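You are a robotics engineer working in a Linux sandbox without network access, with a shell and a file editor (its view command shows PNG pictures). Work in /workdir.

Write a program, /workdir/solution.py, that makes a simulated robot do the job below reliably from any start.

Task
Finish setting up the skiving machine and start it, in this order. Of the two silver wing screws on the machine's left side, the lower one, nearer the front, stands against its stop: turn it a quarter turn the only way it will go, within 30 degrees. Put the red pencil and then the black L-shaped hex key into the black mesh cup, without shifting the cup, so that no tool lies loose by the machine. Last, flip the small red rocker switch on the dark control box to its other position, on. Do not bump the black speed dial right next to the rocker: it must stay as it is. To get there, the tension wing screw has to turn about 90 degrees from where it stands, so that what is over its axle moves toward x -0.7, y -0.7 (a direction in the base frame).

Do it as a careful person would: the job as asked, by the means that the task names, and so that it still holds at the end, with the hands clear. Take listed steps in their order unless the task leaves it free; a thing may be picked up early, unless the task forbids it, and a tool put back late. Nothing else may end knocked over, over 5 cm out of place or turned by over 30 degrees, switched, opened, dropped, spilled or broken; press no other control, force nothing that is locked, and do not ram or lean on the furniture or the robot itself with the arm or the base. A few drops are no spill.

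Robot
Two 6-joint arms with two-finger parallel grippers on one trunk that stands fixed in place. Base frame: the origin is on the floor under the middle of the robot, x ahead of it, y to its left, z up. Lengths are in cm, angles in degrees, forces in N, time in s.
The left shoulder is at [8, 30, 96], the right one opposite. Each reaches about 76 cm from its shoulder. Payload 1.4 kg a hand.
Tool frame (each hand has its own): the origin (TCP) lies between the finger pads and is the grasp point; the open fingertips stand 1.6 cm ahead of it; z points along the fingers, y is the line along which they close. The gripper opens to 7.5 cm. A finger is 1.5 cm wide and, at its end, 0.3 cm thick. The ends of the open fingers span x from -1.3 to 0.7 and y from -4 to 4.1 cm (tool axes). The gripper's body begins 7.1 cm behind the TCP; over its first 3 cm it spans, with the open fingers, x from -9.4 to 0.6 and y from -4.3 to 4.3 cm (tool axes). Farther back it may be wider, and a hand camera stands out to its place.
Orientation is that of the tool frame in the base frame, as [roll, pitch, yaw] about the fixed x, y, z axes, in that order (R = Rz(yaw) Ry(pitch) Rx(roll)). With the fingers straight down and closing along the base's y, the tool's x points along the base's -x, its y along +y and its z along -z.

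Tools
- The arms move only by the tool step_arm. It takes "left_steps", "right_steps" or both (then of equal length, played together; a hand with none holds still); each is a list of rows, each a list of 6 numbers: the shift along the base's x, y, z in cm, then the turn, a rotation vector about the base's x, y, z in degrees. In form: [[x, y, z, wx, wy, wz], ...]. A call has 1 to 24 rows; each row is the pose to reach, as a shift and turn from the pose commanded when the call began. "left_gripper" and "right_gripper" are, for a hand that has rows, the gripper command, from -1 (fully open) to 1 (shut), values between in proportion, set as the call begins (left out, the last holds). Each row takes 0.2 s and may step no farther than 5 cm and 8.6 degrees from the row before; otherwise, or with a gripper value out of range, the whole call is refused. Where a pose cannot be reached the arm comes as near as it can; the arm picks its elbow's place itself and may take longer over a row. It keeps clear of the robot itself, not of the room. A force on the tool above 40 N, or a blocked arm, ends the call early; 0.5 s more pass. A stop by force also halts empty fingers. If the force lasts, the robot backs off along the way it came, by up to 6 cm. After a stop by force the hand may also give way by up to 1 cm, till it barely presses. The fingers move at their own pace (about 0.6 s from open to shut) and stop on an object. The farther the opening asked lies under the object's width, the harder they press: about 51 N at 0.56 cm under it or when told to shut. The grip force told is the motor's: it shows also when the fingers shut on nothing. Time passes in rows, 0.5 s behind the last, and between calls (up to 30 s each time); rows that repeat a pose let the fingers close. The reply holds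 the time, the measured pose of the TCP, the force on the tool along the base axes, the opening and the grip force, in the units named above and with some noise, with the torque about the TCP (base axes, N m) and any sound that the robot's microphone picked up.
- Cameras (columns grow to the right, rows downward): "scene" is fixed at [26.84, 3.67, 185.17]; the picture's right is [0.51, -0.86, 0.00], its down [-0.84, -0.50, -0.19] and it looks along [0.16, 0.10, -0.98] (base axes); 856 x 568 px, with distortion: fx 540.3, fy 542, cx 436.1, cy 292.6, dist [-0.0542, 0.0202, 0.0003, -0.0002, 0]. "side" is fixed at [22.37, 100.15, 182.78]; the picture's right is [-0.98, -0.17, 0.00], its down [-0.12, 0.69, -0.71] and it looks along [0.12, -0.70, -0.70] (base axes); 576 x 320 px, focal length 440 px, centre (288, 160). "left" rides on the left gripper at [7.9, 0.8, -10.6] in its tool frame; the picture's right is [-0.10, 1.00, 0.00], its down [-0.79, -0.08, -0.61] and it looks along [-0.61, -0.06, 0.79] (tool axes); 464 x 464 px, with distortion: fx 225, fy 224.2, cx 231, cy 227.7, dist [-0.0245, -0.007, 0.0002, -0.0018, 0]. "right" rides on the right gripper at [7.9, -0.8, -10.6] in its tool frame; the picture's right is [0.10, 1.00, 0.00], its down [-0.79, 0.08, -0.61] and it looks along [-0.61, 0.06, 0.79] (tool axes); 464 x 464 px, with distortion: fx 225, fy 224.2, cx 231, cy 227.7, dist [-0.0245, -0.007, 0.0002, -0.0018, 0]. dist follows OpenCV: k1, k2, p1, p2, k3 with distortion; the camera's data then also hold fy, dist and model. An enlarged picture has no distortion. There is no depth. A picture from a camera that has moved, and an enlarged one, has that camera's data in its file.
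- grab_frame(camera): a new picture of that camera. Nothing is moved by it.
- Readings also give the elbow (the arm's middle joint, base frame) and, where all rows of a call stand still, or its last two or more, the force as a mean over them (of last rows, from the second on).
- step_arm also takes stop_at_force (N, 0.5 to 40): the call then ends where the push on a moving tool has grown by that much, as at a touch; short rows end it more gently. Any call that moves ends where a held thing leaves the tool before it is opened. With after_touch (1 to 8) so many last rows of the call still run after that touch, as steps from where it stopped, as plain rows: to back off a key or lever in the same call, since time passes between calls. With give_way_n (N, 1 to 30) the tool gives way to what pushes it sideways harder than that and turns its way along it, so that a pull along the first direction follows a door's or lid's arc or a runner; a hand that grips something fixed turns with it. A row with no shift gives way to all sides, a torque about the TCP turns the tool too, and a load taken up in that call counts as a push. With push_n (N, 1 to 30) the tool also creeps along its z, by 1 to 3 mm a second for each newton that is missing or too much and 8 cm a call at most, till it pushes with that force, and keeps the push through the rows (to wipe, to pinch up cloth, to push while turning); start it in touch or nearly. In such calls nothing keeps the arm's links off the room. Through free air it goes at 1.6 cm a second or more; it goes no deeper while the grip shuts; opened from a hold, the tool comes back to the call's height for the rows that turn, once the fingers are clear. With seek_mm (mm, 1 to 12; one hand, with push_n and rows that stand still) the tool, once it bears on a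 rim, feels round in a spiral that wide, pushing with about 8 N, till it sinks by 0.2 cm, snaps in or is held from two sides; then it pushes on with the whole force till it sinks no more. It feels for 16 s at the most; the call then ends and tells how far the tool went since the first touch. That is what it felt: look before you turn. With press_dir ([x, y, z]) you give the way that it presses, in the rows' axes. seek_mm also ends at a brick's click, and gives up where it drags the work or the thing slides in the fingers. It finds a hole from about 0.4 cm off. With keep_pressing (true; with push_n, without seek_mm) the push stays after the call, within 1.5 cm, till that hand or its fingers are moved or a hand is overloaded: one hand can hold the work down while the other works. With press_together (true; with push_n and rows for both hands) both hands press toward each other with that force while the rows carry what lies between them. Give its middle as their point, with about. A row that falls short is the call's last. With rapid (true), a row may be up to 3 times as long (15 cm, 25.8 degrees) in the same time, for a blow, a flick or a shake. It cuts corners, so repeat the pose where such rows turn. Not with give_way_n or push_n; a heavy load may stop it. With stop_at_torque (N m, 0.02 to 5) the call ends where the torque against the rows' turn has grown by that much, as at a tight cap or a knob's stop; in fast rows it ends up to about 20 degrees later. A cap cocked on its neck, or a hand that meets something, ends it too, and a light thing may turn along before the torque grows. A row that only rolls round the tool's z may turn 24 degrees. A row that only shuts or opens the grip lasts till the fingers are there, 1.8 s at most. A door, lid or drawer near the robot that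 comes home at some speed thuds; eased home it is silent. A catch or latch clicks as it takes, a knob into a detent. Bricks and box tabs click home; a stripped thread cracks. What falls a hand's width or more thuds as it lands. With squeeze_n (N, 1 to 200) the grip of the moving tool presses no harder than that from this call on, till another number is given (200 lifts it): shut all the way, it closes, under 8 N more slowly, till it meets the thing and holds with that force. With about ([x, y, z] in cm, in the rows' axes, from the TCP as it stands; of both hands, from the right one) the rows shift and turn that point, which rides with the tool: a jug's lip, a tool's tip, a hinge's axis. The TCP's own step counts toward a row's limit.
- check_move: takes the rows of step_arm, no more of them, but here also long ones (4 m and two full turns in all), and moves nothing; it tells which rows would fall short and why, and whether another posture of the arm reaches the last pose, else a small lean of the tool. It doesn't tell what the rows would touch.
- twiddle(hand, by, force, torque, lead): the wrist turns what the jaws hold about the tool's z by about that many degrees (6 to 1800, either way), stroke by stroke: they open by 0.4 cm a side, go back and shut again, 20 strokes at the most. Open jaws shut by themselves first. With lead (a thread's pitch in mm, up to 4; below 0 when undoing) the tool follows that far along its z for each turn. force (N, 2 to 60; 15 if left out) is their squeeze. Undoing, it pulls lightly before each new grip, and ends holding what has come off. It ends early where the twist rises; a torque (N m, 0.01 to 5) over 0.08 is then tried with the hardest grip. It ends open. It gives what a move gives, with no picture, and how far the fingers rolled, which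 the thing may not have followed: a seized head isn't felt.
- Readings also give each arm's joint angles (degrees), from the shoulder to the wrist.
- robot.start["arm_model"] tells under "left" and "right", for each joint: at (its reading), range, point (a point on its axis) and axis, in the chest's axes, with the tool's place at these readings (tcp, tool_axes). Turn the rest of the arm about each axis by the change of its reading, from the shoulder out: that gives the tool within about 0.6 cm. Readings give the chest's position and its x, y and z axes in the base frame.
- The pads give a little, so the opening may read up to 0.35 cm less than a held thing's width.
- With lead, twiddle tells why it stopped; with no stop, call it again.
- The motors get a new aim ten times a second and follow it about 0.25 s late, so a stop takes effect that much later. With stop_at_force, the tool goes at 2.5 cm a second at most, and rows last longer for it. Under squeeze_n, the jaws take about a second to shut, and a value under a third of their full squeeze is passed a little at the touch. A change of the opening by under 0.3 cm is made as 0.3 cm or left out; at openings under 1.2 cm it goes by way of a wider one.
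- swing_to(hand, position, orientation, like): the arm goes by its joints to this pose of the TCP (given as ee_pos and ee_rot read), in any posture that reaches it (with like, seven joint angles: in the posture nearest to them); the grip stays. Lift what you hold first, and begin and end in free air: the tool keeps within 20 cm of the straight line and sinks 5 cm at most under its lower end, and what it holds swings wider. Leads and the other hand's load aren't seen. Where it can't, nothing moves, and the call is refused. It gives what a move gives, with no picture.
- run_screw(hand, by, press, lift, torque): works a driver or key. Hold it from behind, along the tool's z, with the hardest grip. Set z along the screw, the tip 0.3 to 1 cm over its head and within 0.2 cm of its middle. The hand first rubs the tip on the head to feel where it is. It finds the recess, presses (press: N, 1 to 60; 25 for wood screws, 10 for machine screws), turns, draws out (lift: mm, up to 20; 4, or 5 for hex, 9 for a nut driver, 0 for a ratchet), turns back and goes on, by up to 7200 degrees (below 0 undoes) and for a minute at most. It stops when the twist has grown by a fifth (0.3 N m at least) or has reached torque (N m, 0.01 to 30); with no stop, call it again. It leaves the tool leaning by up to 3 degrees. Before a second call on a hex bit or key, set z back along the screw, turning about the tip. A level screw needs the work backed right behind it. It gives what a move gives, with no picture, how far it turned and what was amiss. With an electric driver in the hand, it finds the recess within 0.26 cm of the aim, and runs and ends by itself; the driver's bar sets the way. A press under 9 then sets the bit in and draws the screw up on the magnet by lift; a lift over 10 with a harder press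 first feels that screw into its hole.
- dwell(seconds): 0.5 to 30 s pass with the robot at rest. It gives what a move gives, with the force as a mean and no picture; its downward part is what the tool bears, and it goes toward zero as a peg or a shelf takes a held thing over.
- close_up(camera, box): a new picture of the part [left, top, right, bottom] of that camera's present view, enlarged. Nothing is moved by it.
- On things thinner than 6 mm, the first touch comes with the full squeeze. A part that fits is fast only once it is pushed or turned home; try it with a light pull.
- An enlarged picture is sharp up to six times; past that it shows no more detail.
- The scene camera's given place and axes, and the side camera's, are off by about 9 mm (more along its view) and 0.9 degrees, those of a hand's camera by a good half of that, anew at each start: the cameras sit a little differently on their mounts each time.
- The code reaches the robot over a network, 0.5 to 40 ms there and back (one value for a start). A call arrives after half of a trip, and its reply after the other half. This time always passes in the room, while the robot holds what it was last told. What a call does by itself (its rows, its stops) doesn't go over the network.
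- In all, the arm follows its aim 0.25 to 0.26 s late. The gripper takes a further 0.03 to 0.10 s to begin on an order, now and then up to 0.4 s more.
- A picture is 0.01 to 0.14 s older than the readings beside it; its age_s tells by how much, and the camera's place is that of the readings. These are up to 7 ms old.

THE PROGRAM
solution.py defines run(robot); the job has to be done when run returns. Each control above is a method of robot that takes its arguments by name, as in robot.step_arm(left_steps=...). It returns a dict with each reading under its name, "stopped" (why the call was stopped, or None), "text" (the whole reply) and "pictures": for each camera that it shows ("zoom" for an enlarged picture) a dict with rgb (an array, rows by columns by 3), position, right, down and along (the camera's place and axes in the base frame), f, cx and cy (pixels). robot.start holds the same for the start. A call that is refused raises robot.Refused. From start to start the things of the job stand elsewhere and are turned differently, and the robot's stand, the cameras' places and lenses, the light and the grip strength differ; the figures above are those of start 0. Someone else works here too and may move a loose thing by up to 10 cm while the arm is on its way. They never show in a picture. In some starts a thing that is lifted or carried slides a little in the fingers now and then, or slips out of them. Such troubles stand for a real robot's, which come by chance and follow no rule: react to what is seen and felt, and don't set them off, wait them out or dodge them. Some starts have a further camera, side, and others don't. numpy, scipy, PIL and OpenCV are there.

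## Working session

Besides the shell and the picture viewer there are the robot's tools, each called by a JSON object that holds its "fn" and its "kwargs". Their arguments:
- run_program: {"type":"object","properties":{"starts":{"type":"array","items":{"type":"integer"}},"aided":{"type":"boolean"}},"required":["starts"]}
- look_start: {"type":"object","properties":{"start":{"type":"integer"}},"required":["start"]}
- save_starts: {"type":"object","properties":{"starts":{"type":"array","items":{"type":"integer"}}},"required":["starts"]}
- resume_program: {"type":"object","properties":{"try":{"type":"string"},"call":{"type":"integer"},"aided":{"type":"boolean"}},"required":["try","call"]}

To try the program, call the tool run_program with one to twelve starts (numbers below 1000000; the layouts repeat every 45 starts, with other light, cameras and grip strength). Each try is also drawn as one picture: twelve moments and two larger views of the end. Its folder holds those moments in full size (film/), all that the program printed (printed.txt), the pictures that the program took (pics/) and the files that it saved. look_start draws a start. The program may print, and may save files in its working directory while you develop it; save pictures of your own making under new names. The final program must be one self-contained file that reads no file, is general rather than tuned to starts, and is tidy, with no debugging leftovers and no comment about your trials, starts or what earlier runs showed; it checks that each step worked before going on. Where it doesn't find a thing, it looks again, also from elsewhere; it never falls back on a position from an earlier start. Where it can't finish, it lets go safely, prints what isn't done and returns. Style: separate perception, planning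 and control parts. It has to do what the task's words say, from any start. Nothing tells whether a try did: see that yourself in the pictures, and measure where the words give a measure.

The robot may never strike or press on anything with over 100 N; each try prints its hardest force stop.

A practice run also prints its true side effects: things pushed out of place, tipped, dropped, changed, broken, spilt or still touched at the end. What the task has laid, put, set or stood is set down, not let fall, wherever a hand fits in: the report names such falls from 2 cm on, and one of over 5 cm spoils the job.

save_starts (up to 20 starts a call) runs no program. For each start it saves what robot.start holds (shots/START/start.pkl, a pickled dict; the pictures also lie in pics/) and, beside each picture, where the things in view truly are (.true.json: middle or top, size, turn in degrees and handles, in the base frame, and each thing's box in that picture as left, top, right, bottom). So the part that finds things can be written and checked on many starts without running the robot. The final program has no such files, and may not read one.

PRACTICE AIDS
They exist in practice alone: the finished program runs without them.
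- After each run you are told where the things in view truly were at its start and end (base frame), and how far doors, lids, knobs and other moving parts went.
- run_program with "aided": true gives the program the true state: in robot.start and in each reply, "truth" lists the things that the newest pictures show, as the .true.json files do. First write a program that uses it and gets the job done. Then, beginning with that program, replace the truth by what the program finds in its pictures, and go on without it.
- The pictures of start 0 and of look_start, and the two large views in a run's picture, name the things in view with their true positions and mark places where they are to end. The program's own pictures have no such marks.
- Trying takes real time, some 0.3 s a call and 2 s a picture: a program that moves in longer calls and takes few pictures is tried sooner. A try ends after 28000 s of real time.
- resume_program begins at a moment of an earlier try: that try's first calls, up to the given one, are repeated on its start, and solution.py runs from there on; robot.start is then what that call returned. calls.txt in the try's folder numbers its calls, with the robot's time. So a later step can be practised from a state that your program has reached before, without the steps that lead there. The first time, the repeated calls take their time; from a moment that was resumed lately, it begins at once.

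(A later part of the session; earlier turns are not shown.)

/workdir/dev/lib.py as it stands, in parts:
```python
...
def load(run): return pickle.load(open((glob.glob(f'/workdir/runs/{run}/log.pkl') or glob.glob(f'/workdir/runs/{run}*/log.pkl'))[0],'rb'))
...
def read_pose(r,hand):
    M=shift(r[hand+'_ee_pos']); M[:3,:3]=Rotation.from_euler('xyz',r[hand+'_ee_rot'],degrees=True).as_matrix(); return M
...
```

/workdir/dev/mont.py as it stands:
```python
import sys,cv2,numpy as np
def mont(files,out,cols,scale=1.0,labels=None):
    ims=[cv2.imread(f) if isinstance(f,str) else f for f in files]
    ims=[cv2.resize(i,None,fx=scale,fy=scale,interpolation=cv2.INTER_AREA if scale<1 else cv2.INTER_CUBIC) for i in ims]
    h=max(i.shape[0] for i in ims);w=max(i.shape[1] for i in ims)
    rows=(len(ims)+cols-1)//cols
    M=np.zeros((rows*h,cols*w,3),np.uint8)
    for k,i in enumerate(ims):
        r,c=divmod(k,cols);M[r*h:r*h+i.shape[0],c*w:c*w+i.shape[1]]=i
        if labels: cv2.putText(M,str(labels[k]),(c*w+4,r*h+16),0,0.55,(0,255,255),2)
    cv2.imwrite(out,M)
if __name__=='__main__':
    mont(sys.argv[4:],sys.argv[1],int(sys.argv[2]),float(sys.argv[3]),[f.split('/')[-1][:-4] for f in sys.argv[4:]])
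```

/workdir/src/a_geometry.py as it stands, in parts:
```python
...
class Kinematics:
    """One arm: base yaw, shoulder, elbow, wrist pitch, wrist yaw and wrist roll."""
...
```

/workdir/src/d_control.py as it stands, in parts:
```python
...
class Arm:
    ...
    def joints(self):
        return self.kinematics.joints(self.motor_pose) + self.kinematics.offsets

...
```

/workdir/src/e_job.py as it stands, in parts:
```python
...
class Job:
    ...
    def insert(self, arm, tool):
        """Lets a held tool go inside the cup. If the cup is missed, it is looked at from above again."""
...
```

```bash
cd /workdir && cut -c1-250 runs/019_start19/trace.txt | grep -v plan_stroke; grep plan_stroke runs/019_start19/trace.txt | head -3; echo; cut -c1-200 runs/019_start13/trace.txt | sed -n '1,/put_away/p'; echo; cut -c1-200 runs/019_start7/trace.txt | sed -n '1,/put_away/p'
```

```text
28  look_at_wings = 4 ((20 0.78 0.59) (4 1.06 0.62)) T[75.9, 9.5, 83.3] -180.0
28  > ratchet 90
40   STOP stopped in row 1 (left hand): the force on the tool passed its limit at 40 N (the readings are from after the stop); the commanded pose is now the measured one <[74.7 11.8 85.3] -122> aim-[0. 0. 0.] w4.64 F[-7.3 -0.3  0.7]
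43   !! ratchet stopped in row 1 (left hand): the force on the tool passed its limit at 40 N (the readings are from after the stop); the commanded pose is now the measured one
49  look_at_wings = 22 ((22 1.49 0.71)) T[75.9, 9.5, 83.3] -162.7
49  > ratchet 72.00
61   STOP stopped in row 1 (left hand): the force on the tool passed its limit at 40 N (the readings are from after the stop); the commanded pose is now the measured one <[74.4 11.5 84.2] -122> aim-[0. 0. 0.] w3.08 F[10.1 -0.3 -2.9]
64   !! ratchet stopped in row 1 (left hand): the force on the tool passed its limit at 40 N (the readings are from after the stop); the commanded pose is now the measured one
70  look_at_wings = 28 ((28 1.45 0.49)) T[75.9, 9.5, 83.3] -156.8
70  > ratchet 66.00
82   STOP stopped in row 1 (left hand): the force on the tool passed its limit at 40 N (the readings are from after the stop); the commanded pose is now the measured one <[74.  11.8 83.1] -121> aim-[0. 0. 0.] w3.31 F[15.4 -1.  -4.1]
85   !! ratchet stopped in row 1 (left hand): the force on the tool passed its limit at 40 N (the readings are from after the stop); the commanded pose is now the measured one
88   STOP stopped in row 15 (left hand): the force on the tool passed its limit at 40 N (the readings are from after the stop); the commanded pose is now the measured one <[69.7 15.8 88.1] 37> aim-[0. 0. 0.] w7.49 F[-9.9 -0.3 -1.3]
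88   no face L [75.2 10.8 84.2]
96  look_at_wings = 32 ((114 0.47 0.40) (32 1.48 0.52)) T[75.9, 9.5, 83.3] -153.3
96  > ratchet 62.00
107   STOP stopped in row 9 (left hand): the force on the tool passed its limit at 40 N (the readings are from after the stop); the commanded pose is now the measured one <[75.  11.6 85.6] -123> aim-[0. 0. 0.] w4.48 F[-5.2  0.5 -1.7]
108   STOP stopped in row 3 (left hand): the force on the tool passed its limit at 40 N (the readings are from after the stop); the commanded pose is now the measured one <[75.  11.7 86.4] -123> aim-[0. 0. 0.] w4.48 F[-1.7 -0.1 -2.1]
108   !! ratchet stopped in row 3 (left hand): the force on the tool passed its limit at 40 N (the readings are from after the stop); the commanded pose is now the measured one
109   STOP stopped in row 4 (left hand): the force on the tool passed its limit at 40 N (the readings are from after the stop); the commanded pose is now the measured one <[74.4 12.7 84.4] -125> aim-[0. 0. 0.] w4.48 F[-2.6 -0.3 -1. ]
109   no face L [75.1 10.8 84.2]
115  look_at_wings = 48 ((48 1.46 0.74)) T[75.9, 9.5, 83.3] -137.0
115  > ratchet 46.00
131   !! ratchet the fingers are not on the collar
137  look_at_wings = 52 ((52 1.46 0.55)) T[75.9, 9.5, 83.3] -133.9
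138  STOP stopped in row 2 (left hand): the force on the tool passed its limit at 40 N (the readings are from after the stop); the commanded pose is now the measured one <[69.9 15.4 87.3] 37> aim-[0. 0. 0.] w7.49 F[13.   0.  -1.8]
141  END cpu 59 t 288.4
28   plan_stroke <[75.  10.8 84.2] 0> = (-37 9 33) 
34   plan_stroke <[74.9 10.9 84.1] 1> = (-37 9 34) 
37   plan_stroke <[75.  10.8 84.1] 1> = (-37 9 34) 

32  look_at_wings = 6 ((6 1.18 0.66)) T[75.9, 9.5, 83.3] -180.0
32  > ratchet 90
32   plan_stroke <[77.8  9.6 83.7] 0> = (-27 15 26) 
38   plan_stroke <[77.8  9.4 83.8] 0> = (-27 15 26) 
41   plan_stroke <[77.8  9.4 83.7] 0> = (-27 15 25) 
54   !! ratchet the fingers are not on the collar
60  look_at_wings = 54 ((54 1.37 0.66)) T[75.9, 9.5, 83.3] -132.4
60  > ratchet 42.00
60   plan_stroke <[77.8  9.4 83.7] 0> = (-27 15 25) 
66   plan_stroke <[77.9  9.8 83.7] 1> = (-27 15 25) 
69   plan_stroke <[77.8  9.4 83.7] 0> = (-27 15 25) 
92   !! ratchet the fingers are not on the collar
98  look_at_wings = 78 ((78 1.24 0.81)) T[75.9, 9.5, 83.3] -107.7
98  > ratchet 18.00
98   plan_stroke <[77.8  9.4 83.7] 0> = (-27 15 25) 
104   plan_stroke <[77.9  9.7 83.7] 0> = (-27 15 25) 
107   plan_stroke <[77.8  9.4 83.7] 0> = (-27 15 25) 
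120   !! ratchet the fingers are not on the collar
126  look_at_wings = 84 ((84 1.26 0.75)) T[75.9, 9.5, 83.3] -102.7
143  spot R control box = <[ 54.  -38.5  78. ] -1> (52/0.63) T[53.2, -37.3, 83.1] 9.0
145  spot R control box = <[ 53.8 -38.6  78.1] -1> (52/0.63) T[53.2, -37.3, 83.1] 9.0
147  spot R cup = None () T[48.6, -10.9, 82.9] 47.0 0
150  spot R cup = <[ 49.  -12.9  78.3] 0> (77/0.64) T[48.6, -10.9, 82.9] 47.0 0
152  spot R cup = <[ 49.3 -11.8  78.4] 0> (81/0.90) T[48.6, -10.9, 82.9] 47.0 0
152  > put_away pencil

24  look_at_wings = 6 ((6 0.93 0.58)) T[75.9, 14.5, 83.3] -180.0
24  > ratchet 90
24   plan_stroke <[75.9 16.3 83.7] 1> = (-30 16 37) 
30   plan_stroke <[76.  16.4 83.9] 1> = (-30 16 37) 
33   plan_stroke <[75.9 16.1 83.9] 1> = (-30 16 37) 
73  look_at_wings = 98 ((98 1.11 0.61)) T[75.9, 14.5, 83.3] -87.5
90  spot R control box = <[ 53.4 -32.1  78.1] 1> (53/0.65) T[53.2, -32.3, 83.1] 9.0
92  spot R control box = <[ 53.5 -32.1  78.2] 1> (51/0.65) T[53.2, -32.3, 83.1] 9.0
95  spot R cup = <[33.3 -9.9 78.4] 0> (78/0.80) T[33.5, -10.0, 82.9] -37.0 0
97  spot R cup = <[33.4 -9.8 78.6] 0> (81/0.89) T[33.5, -10.0, 82.9] -37.0 0
97  > put_away pencil
```

```bash
cd /workdir && cut -c1-200 runs/019_start0/trace.txt | sed -n '/put_away hex/,$p'
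```

```text
159  > put_away hex key
163   spot L hex key = <[40.3  3.1 78.2] 7> (0.98 0.99) T[38.7, 3.9, 78.2] 4.0 0
165   spot L hex key = <[40.1  2.9 78.2] 8> (0.99) T[38.7, 3.9, 78.2] 4.0 0
169   spot R cup = <[ 57.1 -10.1  73.6] 0> (54/0.60) T[58.3, -9.8, 82.9] 157.0 0
172   spot R cup = None (19/0.20) T[58.3, -9.8, 82.9] 157.0 0
176   spot R cup = <[60.7 -7.9 78.4] 0> (22/0.26 65/0.74) T[58.3, -9.8, 82.9] 157.0 0
178   spot R cup = <[60.5 -7.9 78.5] 0> (74/0.82) T[58.3, -9.8, 82.9] 157.0 0
179   look_into_cup R = (pencil) (0.66 0.65) <[ 61.3 -10.8  87. ] -137>
179   plan_handling hex key = (L [-3.5  0.   0.  30.  14.   0. ] None 1.08) 
179   > pick_up L hex key [-3.5  0.   0.  30.  14.   0. ]
184    spot L hex key = <[39.7  2.6 78.2] 7> (0.99) T[38.7, 3.9, 78.2] 4.0 0
186    spot L hex key = <[39.6  2.7 78.2] 7> (0.99) T[38.7, 3.9, 78.2] 4.0 0
188    come_down L <[35.5  2.  79.3] 21> = None <[35.5  2.  80.1] 21> aim-[-0.1  0.  -0.1] w3.19 F[-0.5  1.3 -0.6]
190    hold T[38.3, 4.1, 78.3] 18.0 1 <[35.6  1.8 80. ] 22> aim-[-0.2  0.2 -0.8] w0.42 F[-0.9  1.   2.6]
192    hold T[38.1, 4.6, 87.1] 18.0 4 <[35.4  2.4 88.9] 20> aim-[ 0.  -0.4  0.6] w0.42 F[ 0.8 -3.4 -3. ]
192   > insert L hex key
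195    spot L cup = <[60.  -8.  78.9] 0> (48/0.53) T[58.3, -9.8, 82.9] 157.0 0
196    hold T[53.2, -6.2, 92.1] 24.0 18 <[51.2 -7.3 94.7] 39> aim-[ 0.3 -0.2 -0.4] w0.42 F[-4.3  3.6 -0.9]
196     insertion (<[60.1 -7.2 89.8] 95> 10.73 0.93) dip 28.0 gap 1.1
199     hold T[58.2, -10.9, 94.9] 13.0 91 <[ 60.   -7.2 100.6] 95> aim-[ 0.1  0.1 -0.1] w0.42 F[ 8.1 -4.6  2.6]
202     hold T[58.1, -10.7, 90.5] 18.0 90 <[59.9 -7.2 96.2] 96> aim-[0.2 0.  1. ] w0.42 F[ 5.2 -3.4  0.4]
205     hold T[58.1, -10.6, 88.6] 18.0 90 <[60.  -7.2 94.2] 96> aim-[ 0.1 -0.   0.5] w0.42 F[ 3.2 -3.3  1.1]
209     hold T[58.1, -10.6, 84.2] 14.0 91 <[60.  -7.2 89.8] 95> aim-[ 0.1  0.1 -0.8] w0.42 F[ 0.4 -0.3  1.1]
210    lower_into_cup L hex key = True ((11/0.92 [-0.  -0.1 -0.1]) (17/0.74 [ 0.2 -0.2 -0.1]) (16/0.55 [-0.  -0.2  0.2]) (27/0.77 [ 0.6 -1.  -0.1]))
219   spot R cup = <[60.7 -8.7 78.6] 0> (69/0.77) T[58.8, -10.7, 82.9] 157.0 0
220   look_into_cup R = (pencil hex key) (0.97 1.00) <[ 61.7 -10.8  86.4] -110>
222  spot R cup = <[60.9 -8.9 78.6] 0> (69/0.78) T[58.8, -10.7, 82.9] 157.0 0
223  look_into_cup R = (pencil hex key) (0.98 0.99) <[ 61.9 -11.   86.4] -110>
223  > press_rocker
223   plan_press L = (<[75.8  3.6 85. ] 60> 1.85) dip 25
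223   plan_press R = None None
228   spot L control box = <[76.1  2.5 78.5] 47> (49/0.61) T[74.6, 0.6, 83.1] 9.0
228   plan_press L = (<[75.8  4.4 85. ] -115> 2.04) dip 18
233   spot L control box = <[76.4  2.9 78.6] 46> (58/0.73) T[74.6, 0.6, 83.1] 9.0
236   spot L control box = <[76.3  2.9 78.7] 47> (54/0.67) T[74.6, 0.6, 83.1] 9.0
238   press <[76.3  4.7 85.3] -115> aim-[-0.2  0.1 -1.8] w0.0 F[-6.8  1.8  3. ]
239   press <[76.3  4.8 85.2] -115> aim-[-0.6  0.2 -3.2] w0.0 F[-3.1  1.   3.6]
240   press <[76.3  4.7 85.1] -115> aim-[-1.   0.4 -4.5] w0.0 F[-5.1  1.1  4.7]
241   press <[76.3  4.8 85. ] -115> aim-[-1.5  0.4 -5.9] w0.0 F[-1.8  0.6  5.3]
241   heard: click
242   press <[76.3  4.8 84.5] -115> aim-[-1.9  0.6 -6.8] w0.0 F[1.4 0.1 4.9]
243   press <[76.3  4.8 84.8] -115> aim-[-0.3 -0.  -1.3] w0.0 F[-4.1  1.2  1.6]
248   spot L control box = <[75.9  2.7 78.8] 50> (51/0.61) T[74.6, 0.7, 83.1] -9.0
249  look_at_rocker = 9 (0.76 12.41) T[74.6, 0.7, 83.1] -9.0
252  END cpu 43 t 457.2
```

```bash
cd /workdir && cat > dev/t22.py <<'E'
import sys; sys.path.insert(0,'dev')
from lib import *
run,a,b=sys.argv[1],int(sys.argv[2]),int(sys.argv[3]); L=load(run)
for i in range(a,b):
    e=L[i]
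    if e['kind']=='step_arm':
        h='left' if 'left_steps' in e['kw'] else 'right'; r=e['r']; q=Kinematics(h).joints(read_pose(r,h))
        print(i,[s for s in e['stack'] if s not in('play','follow','move_by','run','g')][-2:],len(e['kw'][h+'_steps']),np.array(r[h+'_ee_pos']),q.round(0),'w',r[h+'_grip_width'],'F',r[h+'_force'],(r['stopped'] or '')[:18])
E
python3 dev/t22.py 019_start13 32 56; python3 dev/t22.py 019_start13 70 93;  python3 dev/t22.py 019_start19 28 45; python3 dev/t22.py 019_start19 84 90
```

```text
32 ['ratchet', 'grip'] 6 [71.94 14.42 85.48] [   3.   75.   38.   25.   32. -107.] w 4.6 F [-4.1, -0.2, 1.4] 
33 ['travel', 'swing'] 16 [73.23 17.51 88.88] [  2.  68.  42.  10.  46. -33.] w 4.6 F [2.5, -1.5, -2.3] 
34 ['travel', 'swing'] 16 [ 75.19  17.84 100.26] [ 1. 61. 46. -4. 61. 42.] w 4.6 F [10.5, -0.5, -1.6] 
35 ['travel', 'swing'] 13 [73.48 12.41 84.82] [  7.  71.  62. -20.  70.  95.] w 4.6 F [0.6, 0.2, 1.6] 
38 ['turn_screw', 'ratchet'] 13 [75.5  11.17 83.87] [  8.  78.  48. -14.  71.  96.] w 4.6 F [-8.5, 1.9, 2.1] 
41 ['turn_screw', 'ratchet'] 12 [76.85 10.57 83.27] [ 8. 85. 36. -9. 72. 96.] w 4.6 F [-9.2, 1.1, 2.3] 
42 ['ratchet', 'arc'] 5 [76.82 10.55 82.57] [ 8. 89. 25.  3. 72. 96.] w 4.6 F [9.1, -1.3, -1.2] 
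43 ['ratchet', 'grip'] 6 [76.92 10.54 82.64] [ 8. 89. 26.  2. 72. 97.] w 2.18 F [1.2, -0.1, 0.6] 
44 ['ratchet', 'grip'] 6 [76.91 10.54 82.64] [ 8. 89. 26.  2. 72. 97.] w 2.17 F [0.7, -0.2, 0.2] 
45 ['ratchet', 'arc'] 14 [76.51 10.56 82.58] [  8.  85.  39. -14.  71.  95.] w 1.92 F [-9.1, 2.8, 4.1] 
46 ['ratchet', 'grip'] 6 [76.83 10.7  82.84] [  8.  85.  39. -16.  72.  95.] w 4.62 F [-5.9, 1.4, 3.0] 
47 ['ratchet', 'arc'] 8 [76.72 10.55 81.74] [ 8. 90. 24.  4. 72. 96.] w 4.62 F [10.6, -1.1, -2.9] 
48 ['ratchet', 'grip'] 6 [76.97 10.72 82.6 ] [ 8. 89. 25.  3. 72. 97.] w 0.97 F [7.9, -0.9, 0.0] 
49 ['ratchet', 'grip'] 6 [76.97 10.72 82.6 ] [ 8. 89. 25.  3. 72. 97.] w 0.97 F [7.5, -0.9, -0.7] 
50 ['ratchet', 'grip'] 6 [76.66 10.69 81.87] [ 8. 88. 28.  2. 72. 97.] w 4.58 F [-8.5, 2.3, 0.4] 
51 ['ratchet', 'back_off'] 11 [74.89 11.18 81.45] [ 8. 79. 46. -7. 72. 97.] w 4.58 F [-6.6, -0.7, -1.6] 
52 ['ratchet', 'back_off'] 11 [72.38 12.3  83.35] [  7.  69.  63. -14.  71.  96.] w 4.58 F [6.6, -1.8, -2.7] 
53 ['ratchet', 'grip'] 6 [72.33 12.23 83.44] [  7.  69.  64. -14.  71.  96.] w 7.47 F [6.4, -1.1, -2.9] 
54 ['travel', 'swing'] 13 [73.59 12.67 98.78] [  6.  57.  55. -10.  64.  44.] w 7.47 F [1.3, -0.6, -2.7] 
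55 ['travel', 'swing'] 16 [72.69 14.95 90.15] [  5.  66.  44.  10.  48. -30.] w 7.47 F [-13.3, 0.1, 0.1] 
70 ['ratchet', 'arc'] 5 [76.81 10.54 82.43] [ 8. 89. 25.  4. 72. 96.] w 4.77 F [9.3, -1.4, -2.5] 
71 ['ratchet', 'grip'] 6 [76.88 10.46 82.66] [ 8. 89. 26.  2. 72. 97.] w 1.89 F [2.3, -0.2, -0.1] 
72 ['ratchet', 'grip'] 6 [76.88 10.46 82.66] [ 8. 89. 26.  2. 72. 97.] w 1.89 F [0.5, -0.2, 0.0] 
73 ['ratchet', 'arc'] 14 [76.56 10.51 82.54] [  8.  85.  38. -13.  71.  96.] w 1.89 F [-5.1, 1.2, 2.6] 
74 ['ratchet', 'grip'] 6 [76.79 10.56 82.92] [  8.  85.  38. -14.  72.  96.] w 4.58 F [-5.5, 2.1, 2.5] 
75 ['ratchet', 'arc'] 7 [76.79 10.61 82.27] [ 8. 89. 25.  3. 72. 96.] w 4.58 F [12.5, -1.5, -5.5] 
76 ['ratchet', 'grip'] 6 [76.75 10.5  82.67] [ 8. 88. 28.  1. 72. 97.] w 1.86 F [-4.8, 0.8, 0.8] 
77 ['ratchet', 'grip'] 6 [76.75 10.5  82.68] [ 8. 88. 28.  1. 72. 97.] w 1.86 F [-4.7, 0.8, 0.5] 
78 ['ratchet', 'arc'] 14 [76.51 10.54 82.55] [  8.  86.  38. -13.  70.  96.] w 1.86 F [-6.6, 2.4, 3.0] 
79 ['ratchet', 'grip'] 6 [76.88 10.69 83.09] [  8.  86.  38. -15.  71.  96.] w 4.56 F [-3.2, -0.1, 2.3] 
80 ['ratchet', 'arc'] 7 [76.69 10.56 81.53] [ 8. 90. 24.  4. 72. 96.] w 4.56 F [10.0, -1.0, -3.2] 
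81 ['ratchet', 'grip'] 6 [76.85 10.49 82.74] [ 8. 89. 23.  5. 72. 96.] w 1.89 F [4.5, 0.0, 0.9] 
82 ['ratchet', 'grip'] 6 [76.85 10.49 82.74] [ 8. 89. 23.  5. 72. 96.] w 1.89 F [4.3, 0.1, 0.4] 
83 ['ratchet', 'arc'] 14 [76.5  10.56 82.56] [  8.  85.  39. -14.  71.  96.] w 1.89 F [-11.6, 3.2, 3.0] 
84 ['ratchet', 'grip'] 6 [76.78 10.63 82.96] [  8.  85.  39. -15.  72.  96.] w 4.58 F [-8.3, 2.7, 2.7] 
85 ['ratchet', 'arc'] 7 [76.69 10.62 81.62] [ 8. 90. 24.  4. 72. 96.] w 4.58 F [9.8, -0.9, -2.7] 
86 ['ratchet', 'grip'] 6 [76.99 10.72 82.64] [ 8. 89. 24.  4. 72. 97.] w 0.96 F [4.5, -0.5, 0.5] 
87 ['ratchet', 'grip'] 6 [76.99 10.72 82.64] [ 8. 89. 24.  4. 72. 97.] w 0.96 F [4.9, -0.5, 0.2] 
88 ['ratchet', 'grip'] 6 [76.82 10.74 82.22] [ 8. 88. 27.  2. 72. 97.] w 4.56 F [-8.1, 1.2, 1.0] 
89 ['ratchet', 'back_off'] 11 [74.94 11.19 81.47] [ 8. 80. 46. -7. 72. 97.] w 4.56 F [-6.4, 0.0, -1.6] 
90 ['ratchet', 'back_off'] 11 [72.43 12.36 83.42] [  7.  69.  63. -14.  70.  96.] w 4.56 F [6.9, -1.1, -2.7] 
91 ['ratchet', 'grip'] 6 [72.4  12.4  83.49] [  7.  69.  63. -14.  70.  96.] w 7.46 F [6.5, -1.8, -2.6] 
92 ['travel', 'swing'] 16 [ 72.93  21.75 106.33] [-4. 55. 49. -9. 47. 39.] w 7.46 F [0.1, -1.2, -2.4] 
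28 ['ratchet', 'grip'] 6 [70.97 14.31 89.51] [  3.  67.  46.  16.  31. -74.] w 4.6 F [-4.4, 0.2, -0.3] 
29 ['travel', 'swing'] 14 [71.88 21.37 88.37] [ -3.  66.  53.  -3.  38. -13.] w 4.6 F [7.4, -0.4, -0.7] 
30 ['travel', 'swing'] 14 [73.1  27.87 91.99] [-10.  65.  58. -20.  46.  48.] w 4.6 F [8.5, 1.7, -1.9] 
31 ['travel', 'swing'] 10 [71.11 13.5  87.44] [  2.  70.  64. -28.  52.  89.] w 4.6 F [0.1, 0.1, 0.7] 
34 ['turn_screw', 'ratchet'] 10 [72.62 12.09 86.45] [  4.  75.  55. -25.  54.  89.] w 4.6 F [-8.7, 1.5, 3.4] 
37 ['turn_screw', 'ratchet'] 9 [73.92 11.1  85.96] [  5.  81.  45. -20.  55.  89.] w 4.6 F [-15.5, 2.1, 5.6] 
38 ['ratchet', 'arc'] 10 [75.27 11.   90.58] [ 5. 84. 25.  2. 54. 91.] w 4.64 F [-21.9, 2.9, 7.0] 
39 ['ratchet', 'grip'] 6 [74.32 11.24 86.18] [ 4. 84. 30.  0. 54. 92.] w 4.64 F [-7.3, -0.3, 0.7] stopped in row 1 (
40 ['ratchet', 'grip'] 6 [74.44 11.09 86.34] [ 5. 85. 29.  1. 54. 92.] w 4.64 F [8.6, -0.3, -2.3] 
41 ['ratchet', 'back_off'] 17 [71.05 13.83 88.46] [  2.  68.  60. -12.  52.  91.] w 4.64 F [8.2, -0.8, -2.8] 
42 ['ratchet', 'grip'] 6 [71.05 13.82 88.54] [  2.  68.  60. -12.  52.  90.] w 7.49 F [6.4, -0.5, -2.4] 
43 ['travel', 'swing'] 7 [70.74 16.94 91.65] [-1. 65. 56. -9. 45. 65.] w 7.49 F [-0.4, -1.1, -2.1] 
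44 ['travel', 'swing'] 18 [69.91 17.24 88.85] [  0.  67.  44.  14.  35. -22.] w 7.49 F [-9.9, -1.2, 0.3] 
84 ['ratchet', 'grip'] 6 [70.51 13.89 86.74] [ 2. 68. 59. -8. 52. 89.] w 7.49 F [6.6, -1.0, -2.3] 
85 ['travel', 'swing'] 14 [70.49 16.81 96.31] [-1. 64. 46.  0. 38. 32.] w 7.49 F [7.3, 0.5, 0.2] 
86 ['travel', 'swing'] 15 [70.77 17.1  92.29] [  0.  68.  36.  22.  32. -38.] w 7.49 F [-9.8, 0.1, 0.0] 
87 ['travel', 'swing'] 15 [70.38 15.06 89.23] [   2.   74.   28.   42.   29. -105.] w 7.49 F [-9.9, -0.3, -1.3] stopped in row 15 
88 ['travel', 'swing'] 8 [71.59 14.06 90.49] [  3.  68.  41.  18.  32. -73.] w 7.49 F [15.2, 1.7, -1.2] 
```

```bash
cd /workdir && cat > dev/t23.py <<'E'
import sys; sys.path.insert(0,'dev')
from lib import *
L=load('019_start19')
for i in (38,39,59,60,80,81,106):
    e=L[i]; print(i,e['stack'][-5:],np.array(e['kw']['left_steps'])[[0,len(e['kw']['left_steps'])//2,-1]].round(2).tolist(), len(e['kw']['left_steps']))
    print('   ',[l for l in e['r']['text'].splitlines() if not l.startswith(('right','chest'))], L[i-1]['r'].get('t'))
E
python3 dev/t23.py | cut -c1-620; python3 dev/t22.py 019_start19 56 62;  python3 dev/t22.py 019_start19 77 83; python3 dev/t22.py 019_start19 104 110; python3 dev/t22.py 019_start19 122 132
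```

```text
38 ['ratchet', 'arc', 'follow', 'play', 'play'] [[0.01, -0.0, 0.01, -0.0, 0.49, -0.0], [0.29, -0.02, 0.14, -0.1, 10.42, -0.04], [0.36, -0.02, 0.17, -0.12, 12.56, -0.04]] 10
    ['t: 78.6', 'left_ee_pos: [75.27, 11.0, 90.58]', 'left_ee_rot: [-107.0, -12.9, -128.2]', 'left_force: [-21.9, 2.9, 7.0]', 'left_wrist_torque: [0.12, -0.05, 0.02]', 'left_grip_width: 4.64', 'left_grip_force: 1.9', 'left_joint angles: [4.7, 83.5, 0.0, 25.0, 2.1, 54.4, 91.2]', 'left_elbow: [34.12, 27.69, 99.0]', "left joints allow a turn about the tool's z of: [10.0, -20.0]"] 76.1
39 ['grip', 'move_by', 'follow', 'play', 'play'] [[0.0, 0.0, 0.0, -0.0, -0.0, 0.0], [0.0, 0.0, 0.0, -0.0, -0.0, 0.0], [0.0, 0.0, 0.0, -0.0, -0.0, 0.0]] 6
    ['t: 79.7', 'left_ee_pos: [74.32, 11.24, 86.18]', 'left_ee_rot: [-110.7, -16.0, -127.6]', 'left_force: [-7.3, -0.3, 0.7]', 'left_mean force: [-32.72, 3.47, 8.55]', 'left_wrist_torque: [0.05, 0.05, 0.09]', 'left_grip_width: 4.64', 'left_grip_force: 0.0', 'left_joint angles: [4.4, 84.6, 0.0, 29.9, 0.5, 53.6, 91.6]', 'left_elbow: [34.2, 27.79, 98.49]', "left joints allow a turn about the tool's z of: [30.0, -20.0]", 'stops so far: 1, the hardest at 40 N', 'stopped in row 1 (left hand): the force on the tool passed its limit at 40 N (the readings are from after the stop); the commanded pose is now the measured on
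59 ['ratchet', 'arc', 'follow', 'play', 'play'] [[0.02, -0.0, 0.01, -0.01, 0.58, -0.0], [0.28, -0.02, 0.13, -0.09, 9.18, -0.06], [0.38, -0.02, 0.16, -0.12, 12.06, -0.08]] 9
    ['t: 123.4', 'left_ee_pos: [74.46, 10.78, 87.63]', 'left_ee_rot: [-110.1, -15.0, -128.1]', 'left_force: [-14.6, 1.6, 2.4]', 'left_wrist_torque: [-0.04, -0.09, -0.02]', 'left_grip_width: 4.48', 'left_grip_force: 0.1', 'left_joint angles: [4.9, 83.9, 0.0, 28.4, 2.0, 53.9, 91.0]', 'left_elbow: [34.1, 27.59, 98.8]', "left joints allow a turn about the tool's z of: [10.0, -20.0]", 'stops so far: 1, the hardest at 40 N'] 121.1
60 ['grip', 'move_by', 'follow', 'play', 'play'] [[0.0, -0.0, 0.0, -0.0, -0.0, -0.0], [0.0, -0.0, 0.0, -0.0, -0.0, -0.0], [0.0, -0.0, 0.0, -0.0, -0.0, -0.0]] 6
    ['t: 125.1', 'left_ee_pos: [74.04, 10.88, 85.15]', 'left_ee_rot: [-112.9, -16.9, -127.1]', 'left_force: [10.1, -0.3, -2.9]', 'left_mean force: [-19.01, 1.65, 1.93]', 'left_wrist_torque: [-0.03, 0.08, 0.0]', 'left_grip_width: 3.08', 'left_grip_force: 0.1', 'left_joint angles: [4.8, 85.5, 0.0, 28.9, 2.9, 54.0, 91.4]', 'left_elbow: [34.19, 27.59, 98.08]', "left joints allow a turn about the tool's z of: [20.0, -20.0]", 'stops so far: 2, the hardest at 40 N', 'stopped in row 1 (left hand): the force on the tool passed its limit at 40 N (the readings are from after the stop); the commanded pose is now the measured
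80 ['ratchet', 'arc', 'follow', 'play', 'play'] [[0.02, -0.0, 0.01, -0.0, 0.59, -0.0], [0.29, -0.02, 0.13, -0.08, 9.28, -0.05], [0.4, -0.02, 0.16, -0.1, 12.06, -0.07]] 9
    ['t: 169.5', 'left_ee_pos: [74.47, 11.06, 87.47]', 'left_ee_rot: [-111.1, -15.0, -127.4]', 'left_force: [-16.3, 2.1, 3.2]', 'left_wrist_torque: [0.03, -0.14, -0.05]', 'left_grip_width: 4.79', 'left_grip_force: 0.2', 'left_joint angles: [4.7, 83.4, 0.0, 28.9, 3.0, 54.4, 90.6]', 'left_elbow: [34.09, 27.69, 99.0]', "left joints allow a turn about the tool's z of: [10.0, -20.0]", 'stops so far: 2, the hardest at 40 N'] 167.1
81 ['grip', 'move_by', 'follow', 'play', 'play'] [[0.0, 0.0, 0.0, -0.0, 0.0, 0.0], [0.0, 0.0, 0.0, -0.0, 0.0, 0.0], [0.0, 0.0, 0.0, -0.0, 0.0, 0.0]] 6
    ['t: 171.1', 'left_ee_pos: [73.73, 11.17, 84.05]', 'left_ee_rot: [-115.2, -17.6, -126.2]', 'left_force: [15.4, -1.0, -4.1]', 'left_mean force: [-16.28, 1.54, 2.91]', 'left_wrist_torque: [0.0, 0.14, -0.02]', 'left_grip_width: 3.31', 'left_grip_force: 0.0', 'left_joint angles: [4.7, 85.8, 0.0, 28.9, 5.3, 54.4, 90.7]', 'left_elbow: [34.21, 27.7, 97.91]', "left joints allow a turn about the tool's z of: [20.0, -20.0]", 'stops so far: 3, the hardest at 40 N', 'stopped in row 1 (left hand): the force on the tool passed its limit at 40 N (the readings are from after the stop); the commanded pose is now the measured 
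106 ['ratchet', 'arc', 'follow', 'play', 'play'] [[0.01, -0.0, 0.01, -0.0, 0.47, -0.0], [0.32, -0.02, 0.13, -0.08, 9.93, -0.06], [0.41, -0.03, 0.15, -0.1, 12.06, -0.07]] 10
    ['t: 218.6', 'left_ee_pos: [74.62, 11.07, 86.36]', 'left_ee_rot: [-110.4, -15.0, -128.1]', 'left_force: [-5.2, 0.5, -1.7]', 'left_wrist_torque: [-0.01, 0.16, -0.05]', 'left_grip_width: 4.48', 'left_grip_force: 0.1', 'left_joint angles: [4.6, 87.3, 0.0, 24.1, 3.3, 53.7, 90.7]', 'left_elbow: [34.3, 27.73, 97.19]', "left joints allow a turn about the tool's z of: [10.0, -20.0]", 'stops so far: 5, the hardest at 40 N', 'stopped in row 9 (left hand): the force on the tool passed its limit at 40 N (the readings are from after the stop); the commanded pose is now the measured one'] 216.5
58 ['turn_screw', 'ratchet'] 9 [73.76 11.97 87.72] [  4.  80.  44. -18.  51.  89.] w 4.52 F [-20.8, 6.5, 6.3] 
59 ['ratchet', 'arc'] 9 [74.46 10.78 87.63] [ 5. 84. 29.  2. 54. 91.] w 4.48 F [-14.6, 1.6, 2.4] 
60 ['ratchet', 'grip'] 6 [74.04 10.88 85.15] [ 5. 86. 28.  3. 54. 91.] w 3.08 F [10.1, -0.3, -2.9] stopped in row 1 (
61 ['ratchet', 'grip'] 6 [74.02 10.88 84.82] [ 5. 86. 29.  3. 54. 91.] w 4.56 F [14.2, -1.8, -2.4] 
79 ['turn_screw', 'ratchet'] 9 [73.88 11.13 86.67] [  5.  80.  46. -21.  54.  89.] w 4.79 F [-9.9, 1.6, 2.0] 
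80 ['ratchet', 'arc'] 9 [74.47 11.06 87.47] [ 5. 84. 29.  3. 54. 91.] w 4.79 F [-16.3, 2.1, 3.2] 
81 ['ratchet', 'grip'] 6 [73.73 11.17 84.05] [ 5. 86. 29.  5. 54. 91.] w 3.31 F [15.4, -1.0, -4.1] stopped in row 1 (
82 ['ratchet', 'grip'] 6 [74.02 11.15 84.76] [ 5. 86. 29.  4. 54. 91.] w 4.6 F [15.3, -1.2, -3.6] 
105 ['turn_screw', 'ratchet'] 9 [74.29 11.37 86.69] [  4.  81.  42. -17.  54.  88.] w 4.48 F [-10.6, 2.6, 2.7] 
106 ['ratchet', 'arc'] 10 [74.62 11.07 86.36] [ 5. 87. 24.  3. 54. 91.] w 4.48 F [-5.2, 0.5, -1.7] stopped in row 9 (
107 ['ratchet', 'grip'] 6 [74.62 11.13 87.22] [ 5. 85. 28.  1. 54. 91.] w 4.48 F [-1.7, -0.1, -2.1] stopped in row 3 (
108 ['travel', 'swing'] 7 [74.12 12.1  85.23] [ 4. 85. 29.  3. 54. 83.] w 4.48 F [-2.6, -0.3, -1.0] stopped in row 4 (
109 ['travel', 'swing'] 5 [73.05 16.15 92.06] [-1. 78. 28. 10. 45. 64.] w 4.48 F [4.2, -0.2, -2.0] 
124 ['turn_screw', 'ratchet'] 9 [73.38 11.67 87.54] [  4.  79.  45. -20.  51.  90.] w 4.52 F [-15.3, 5.1, 5.3] 
125 ['ratchet', 'arc'] 9 [74.26 10.69 86.85] [ 5. 83. 31.  1. 54. 91.] w 4.48 F [-15.7, 1.1, 2.6] 
126 ['ratchet', 'grip'] 6 [74.04 10.86 86.24] [ 5. 85. 29.  3. 53. 91.] w 0.42 F [1.4, 2.0, -0.6] 
127 ['ratchet', 'grip'] 6 [74.04 10.86 86.24] [ 5. 85. 29.  3. 53. 91.] w 0.42 F [2.1, 1.6, 0.4] 
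128 ['ratchet', 'grip'] 6 [74.42 10.8  86.78] [ 5. 85. 28.  3. 54. 91.] w 4.6 F [7.2, -0.5, -0.7] 
129 ['ratchet', 'back_off'] 19 [70.77 13.46 87.33] [  3.  68.  60. -10.  53.  90.] w 4.6 F [7.8, -0.4, -2.2] 
130 ['ratchet', 'grip'] 6 [70.81 13.5  87.57] [  3.  68.  60. -11.  53.  90.] w 7.49 F [5.9, -0.3, -1.3] 
131 ['travel', 'swing'] 15 [ 72.53  17.57 101.78] [-1. 60. 43.  0. 45. 29.] w 7.49 F [5.2, -0.2, -0.6] 
```

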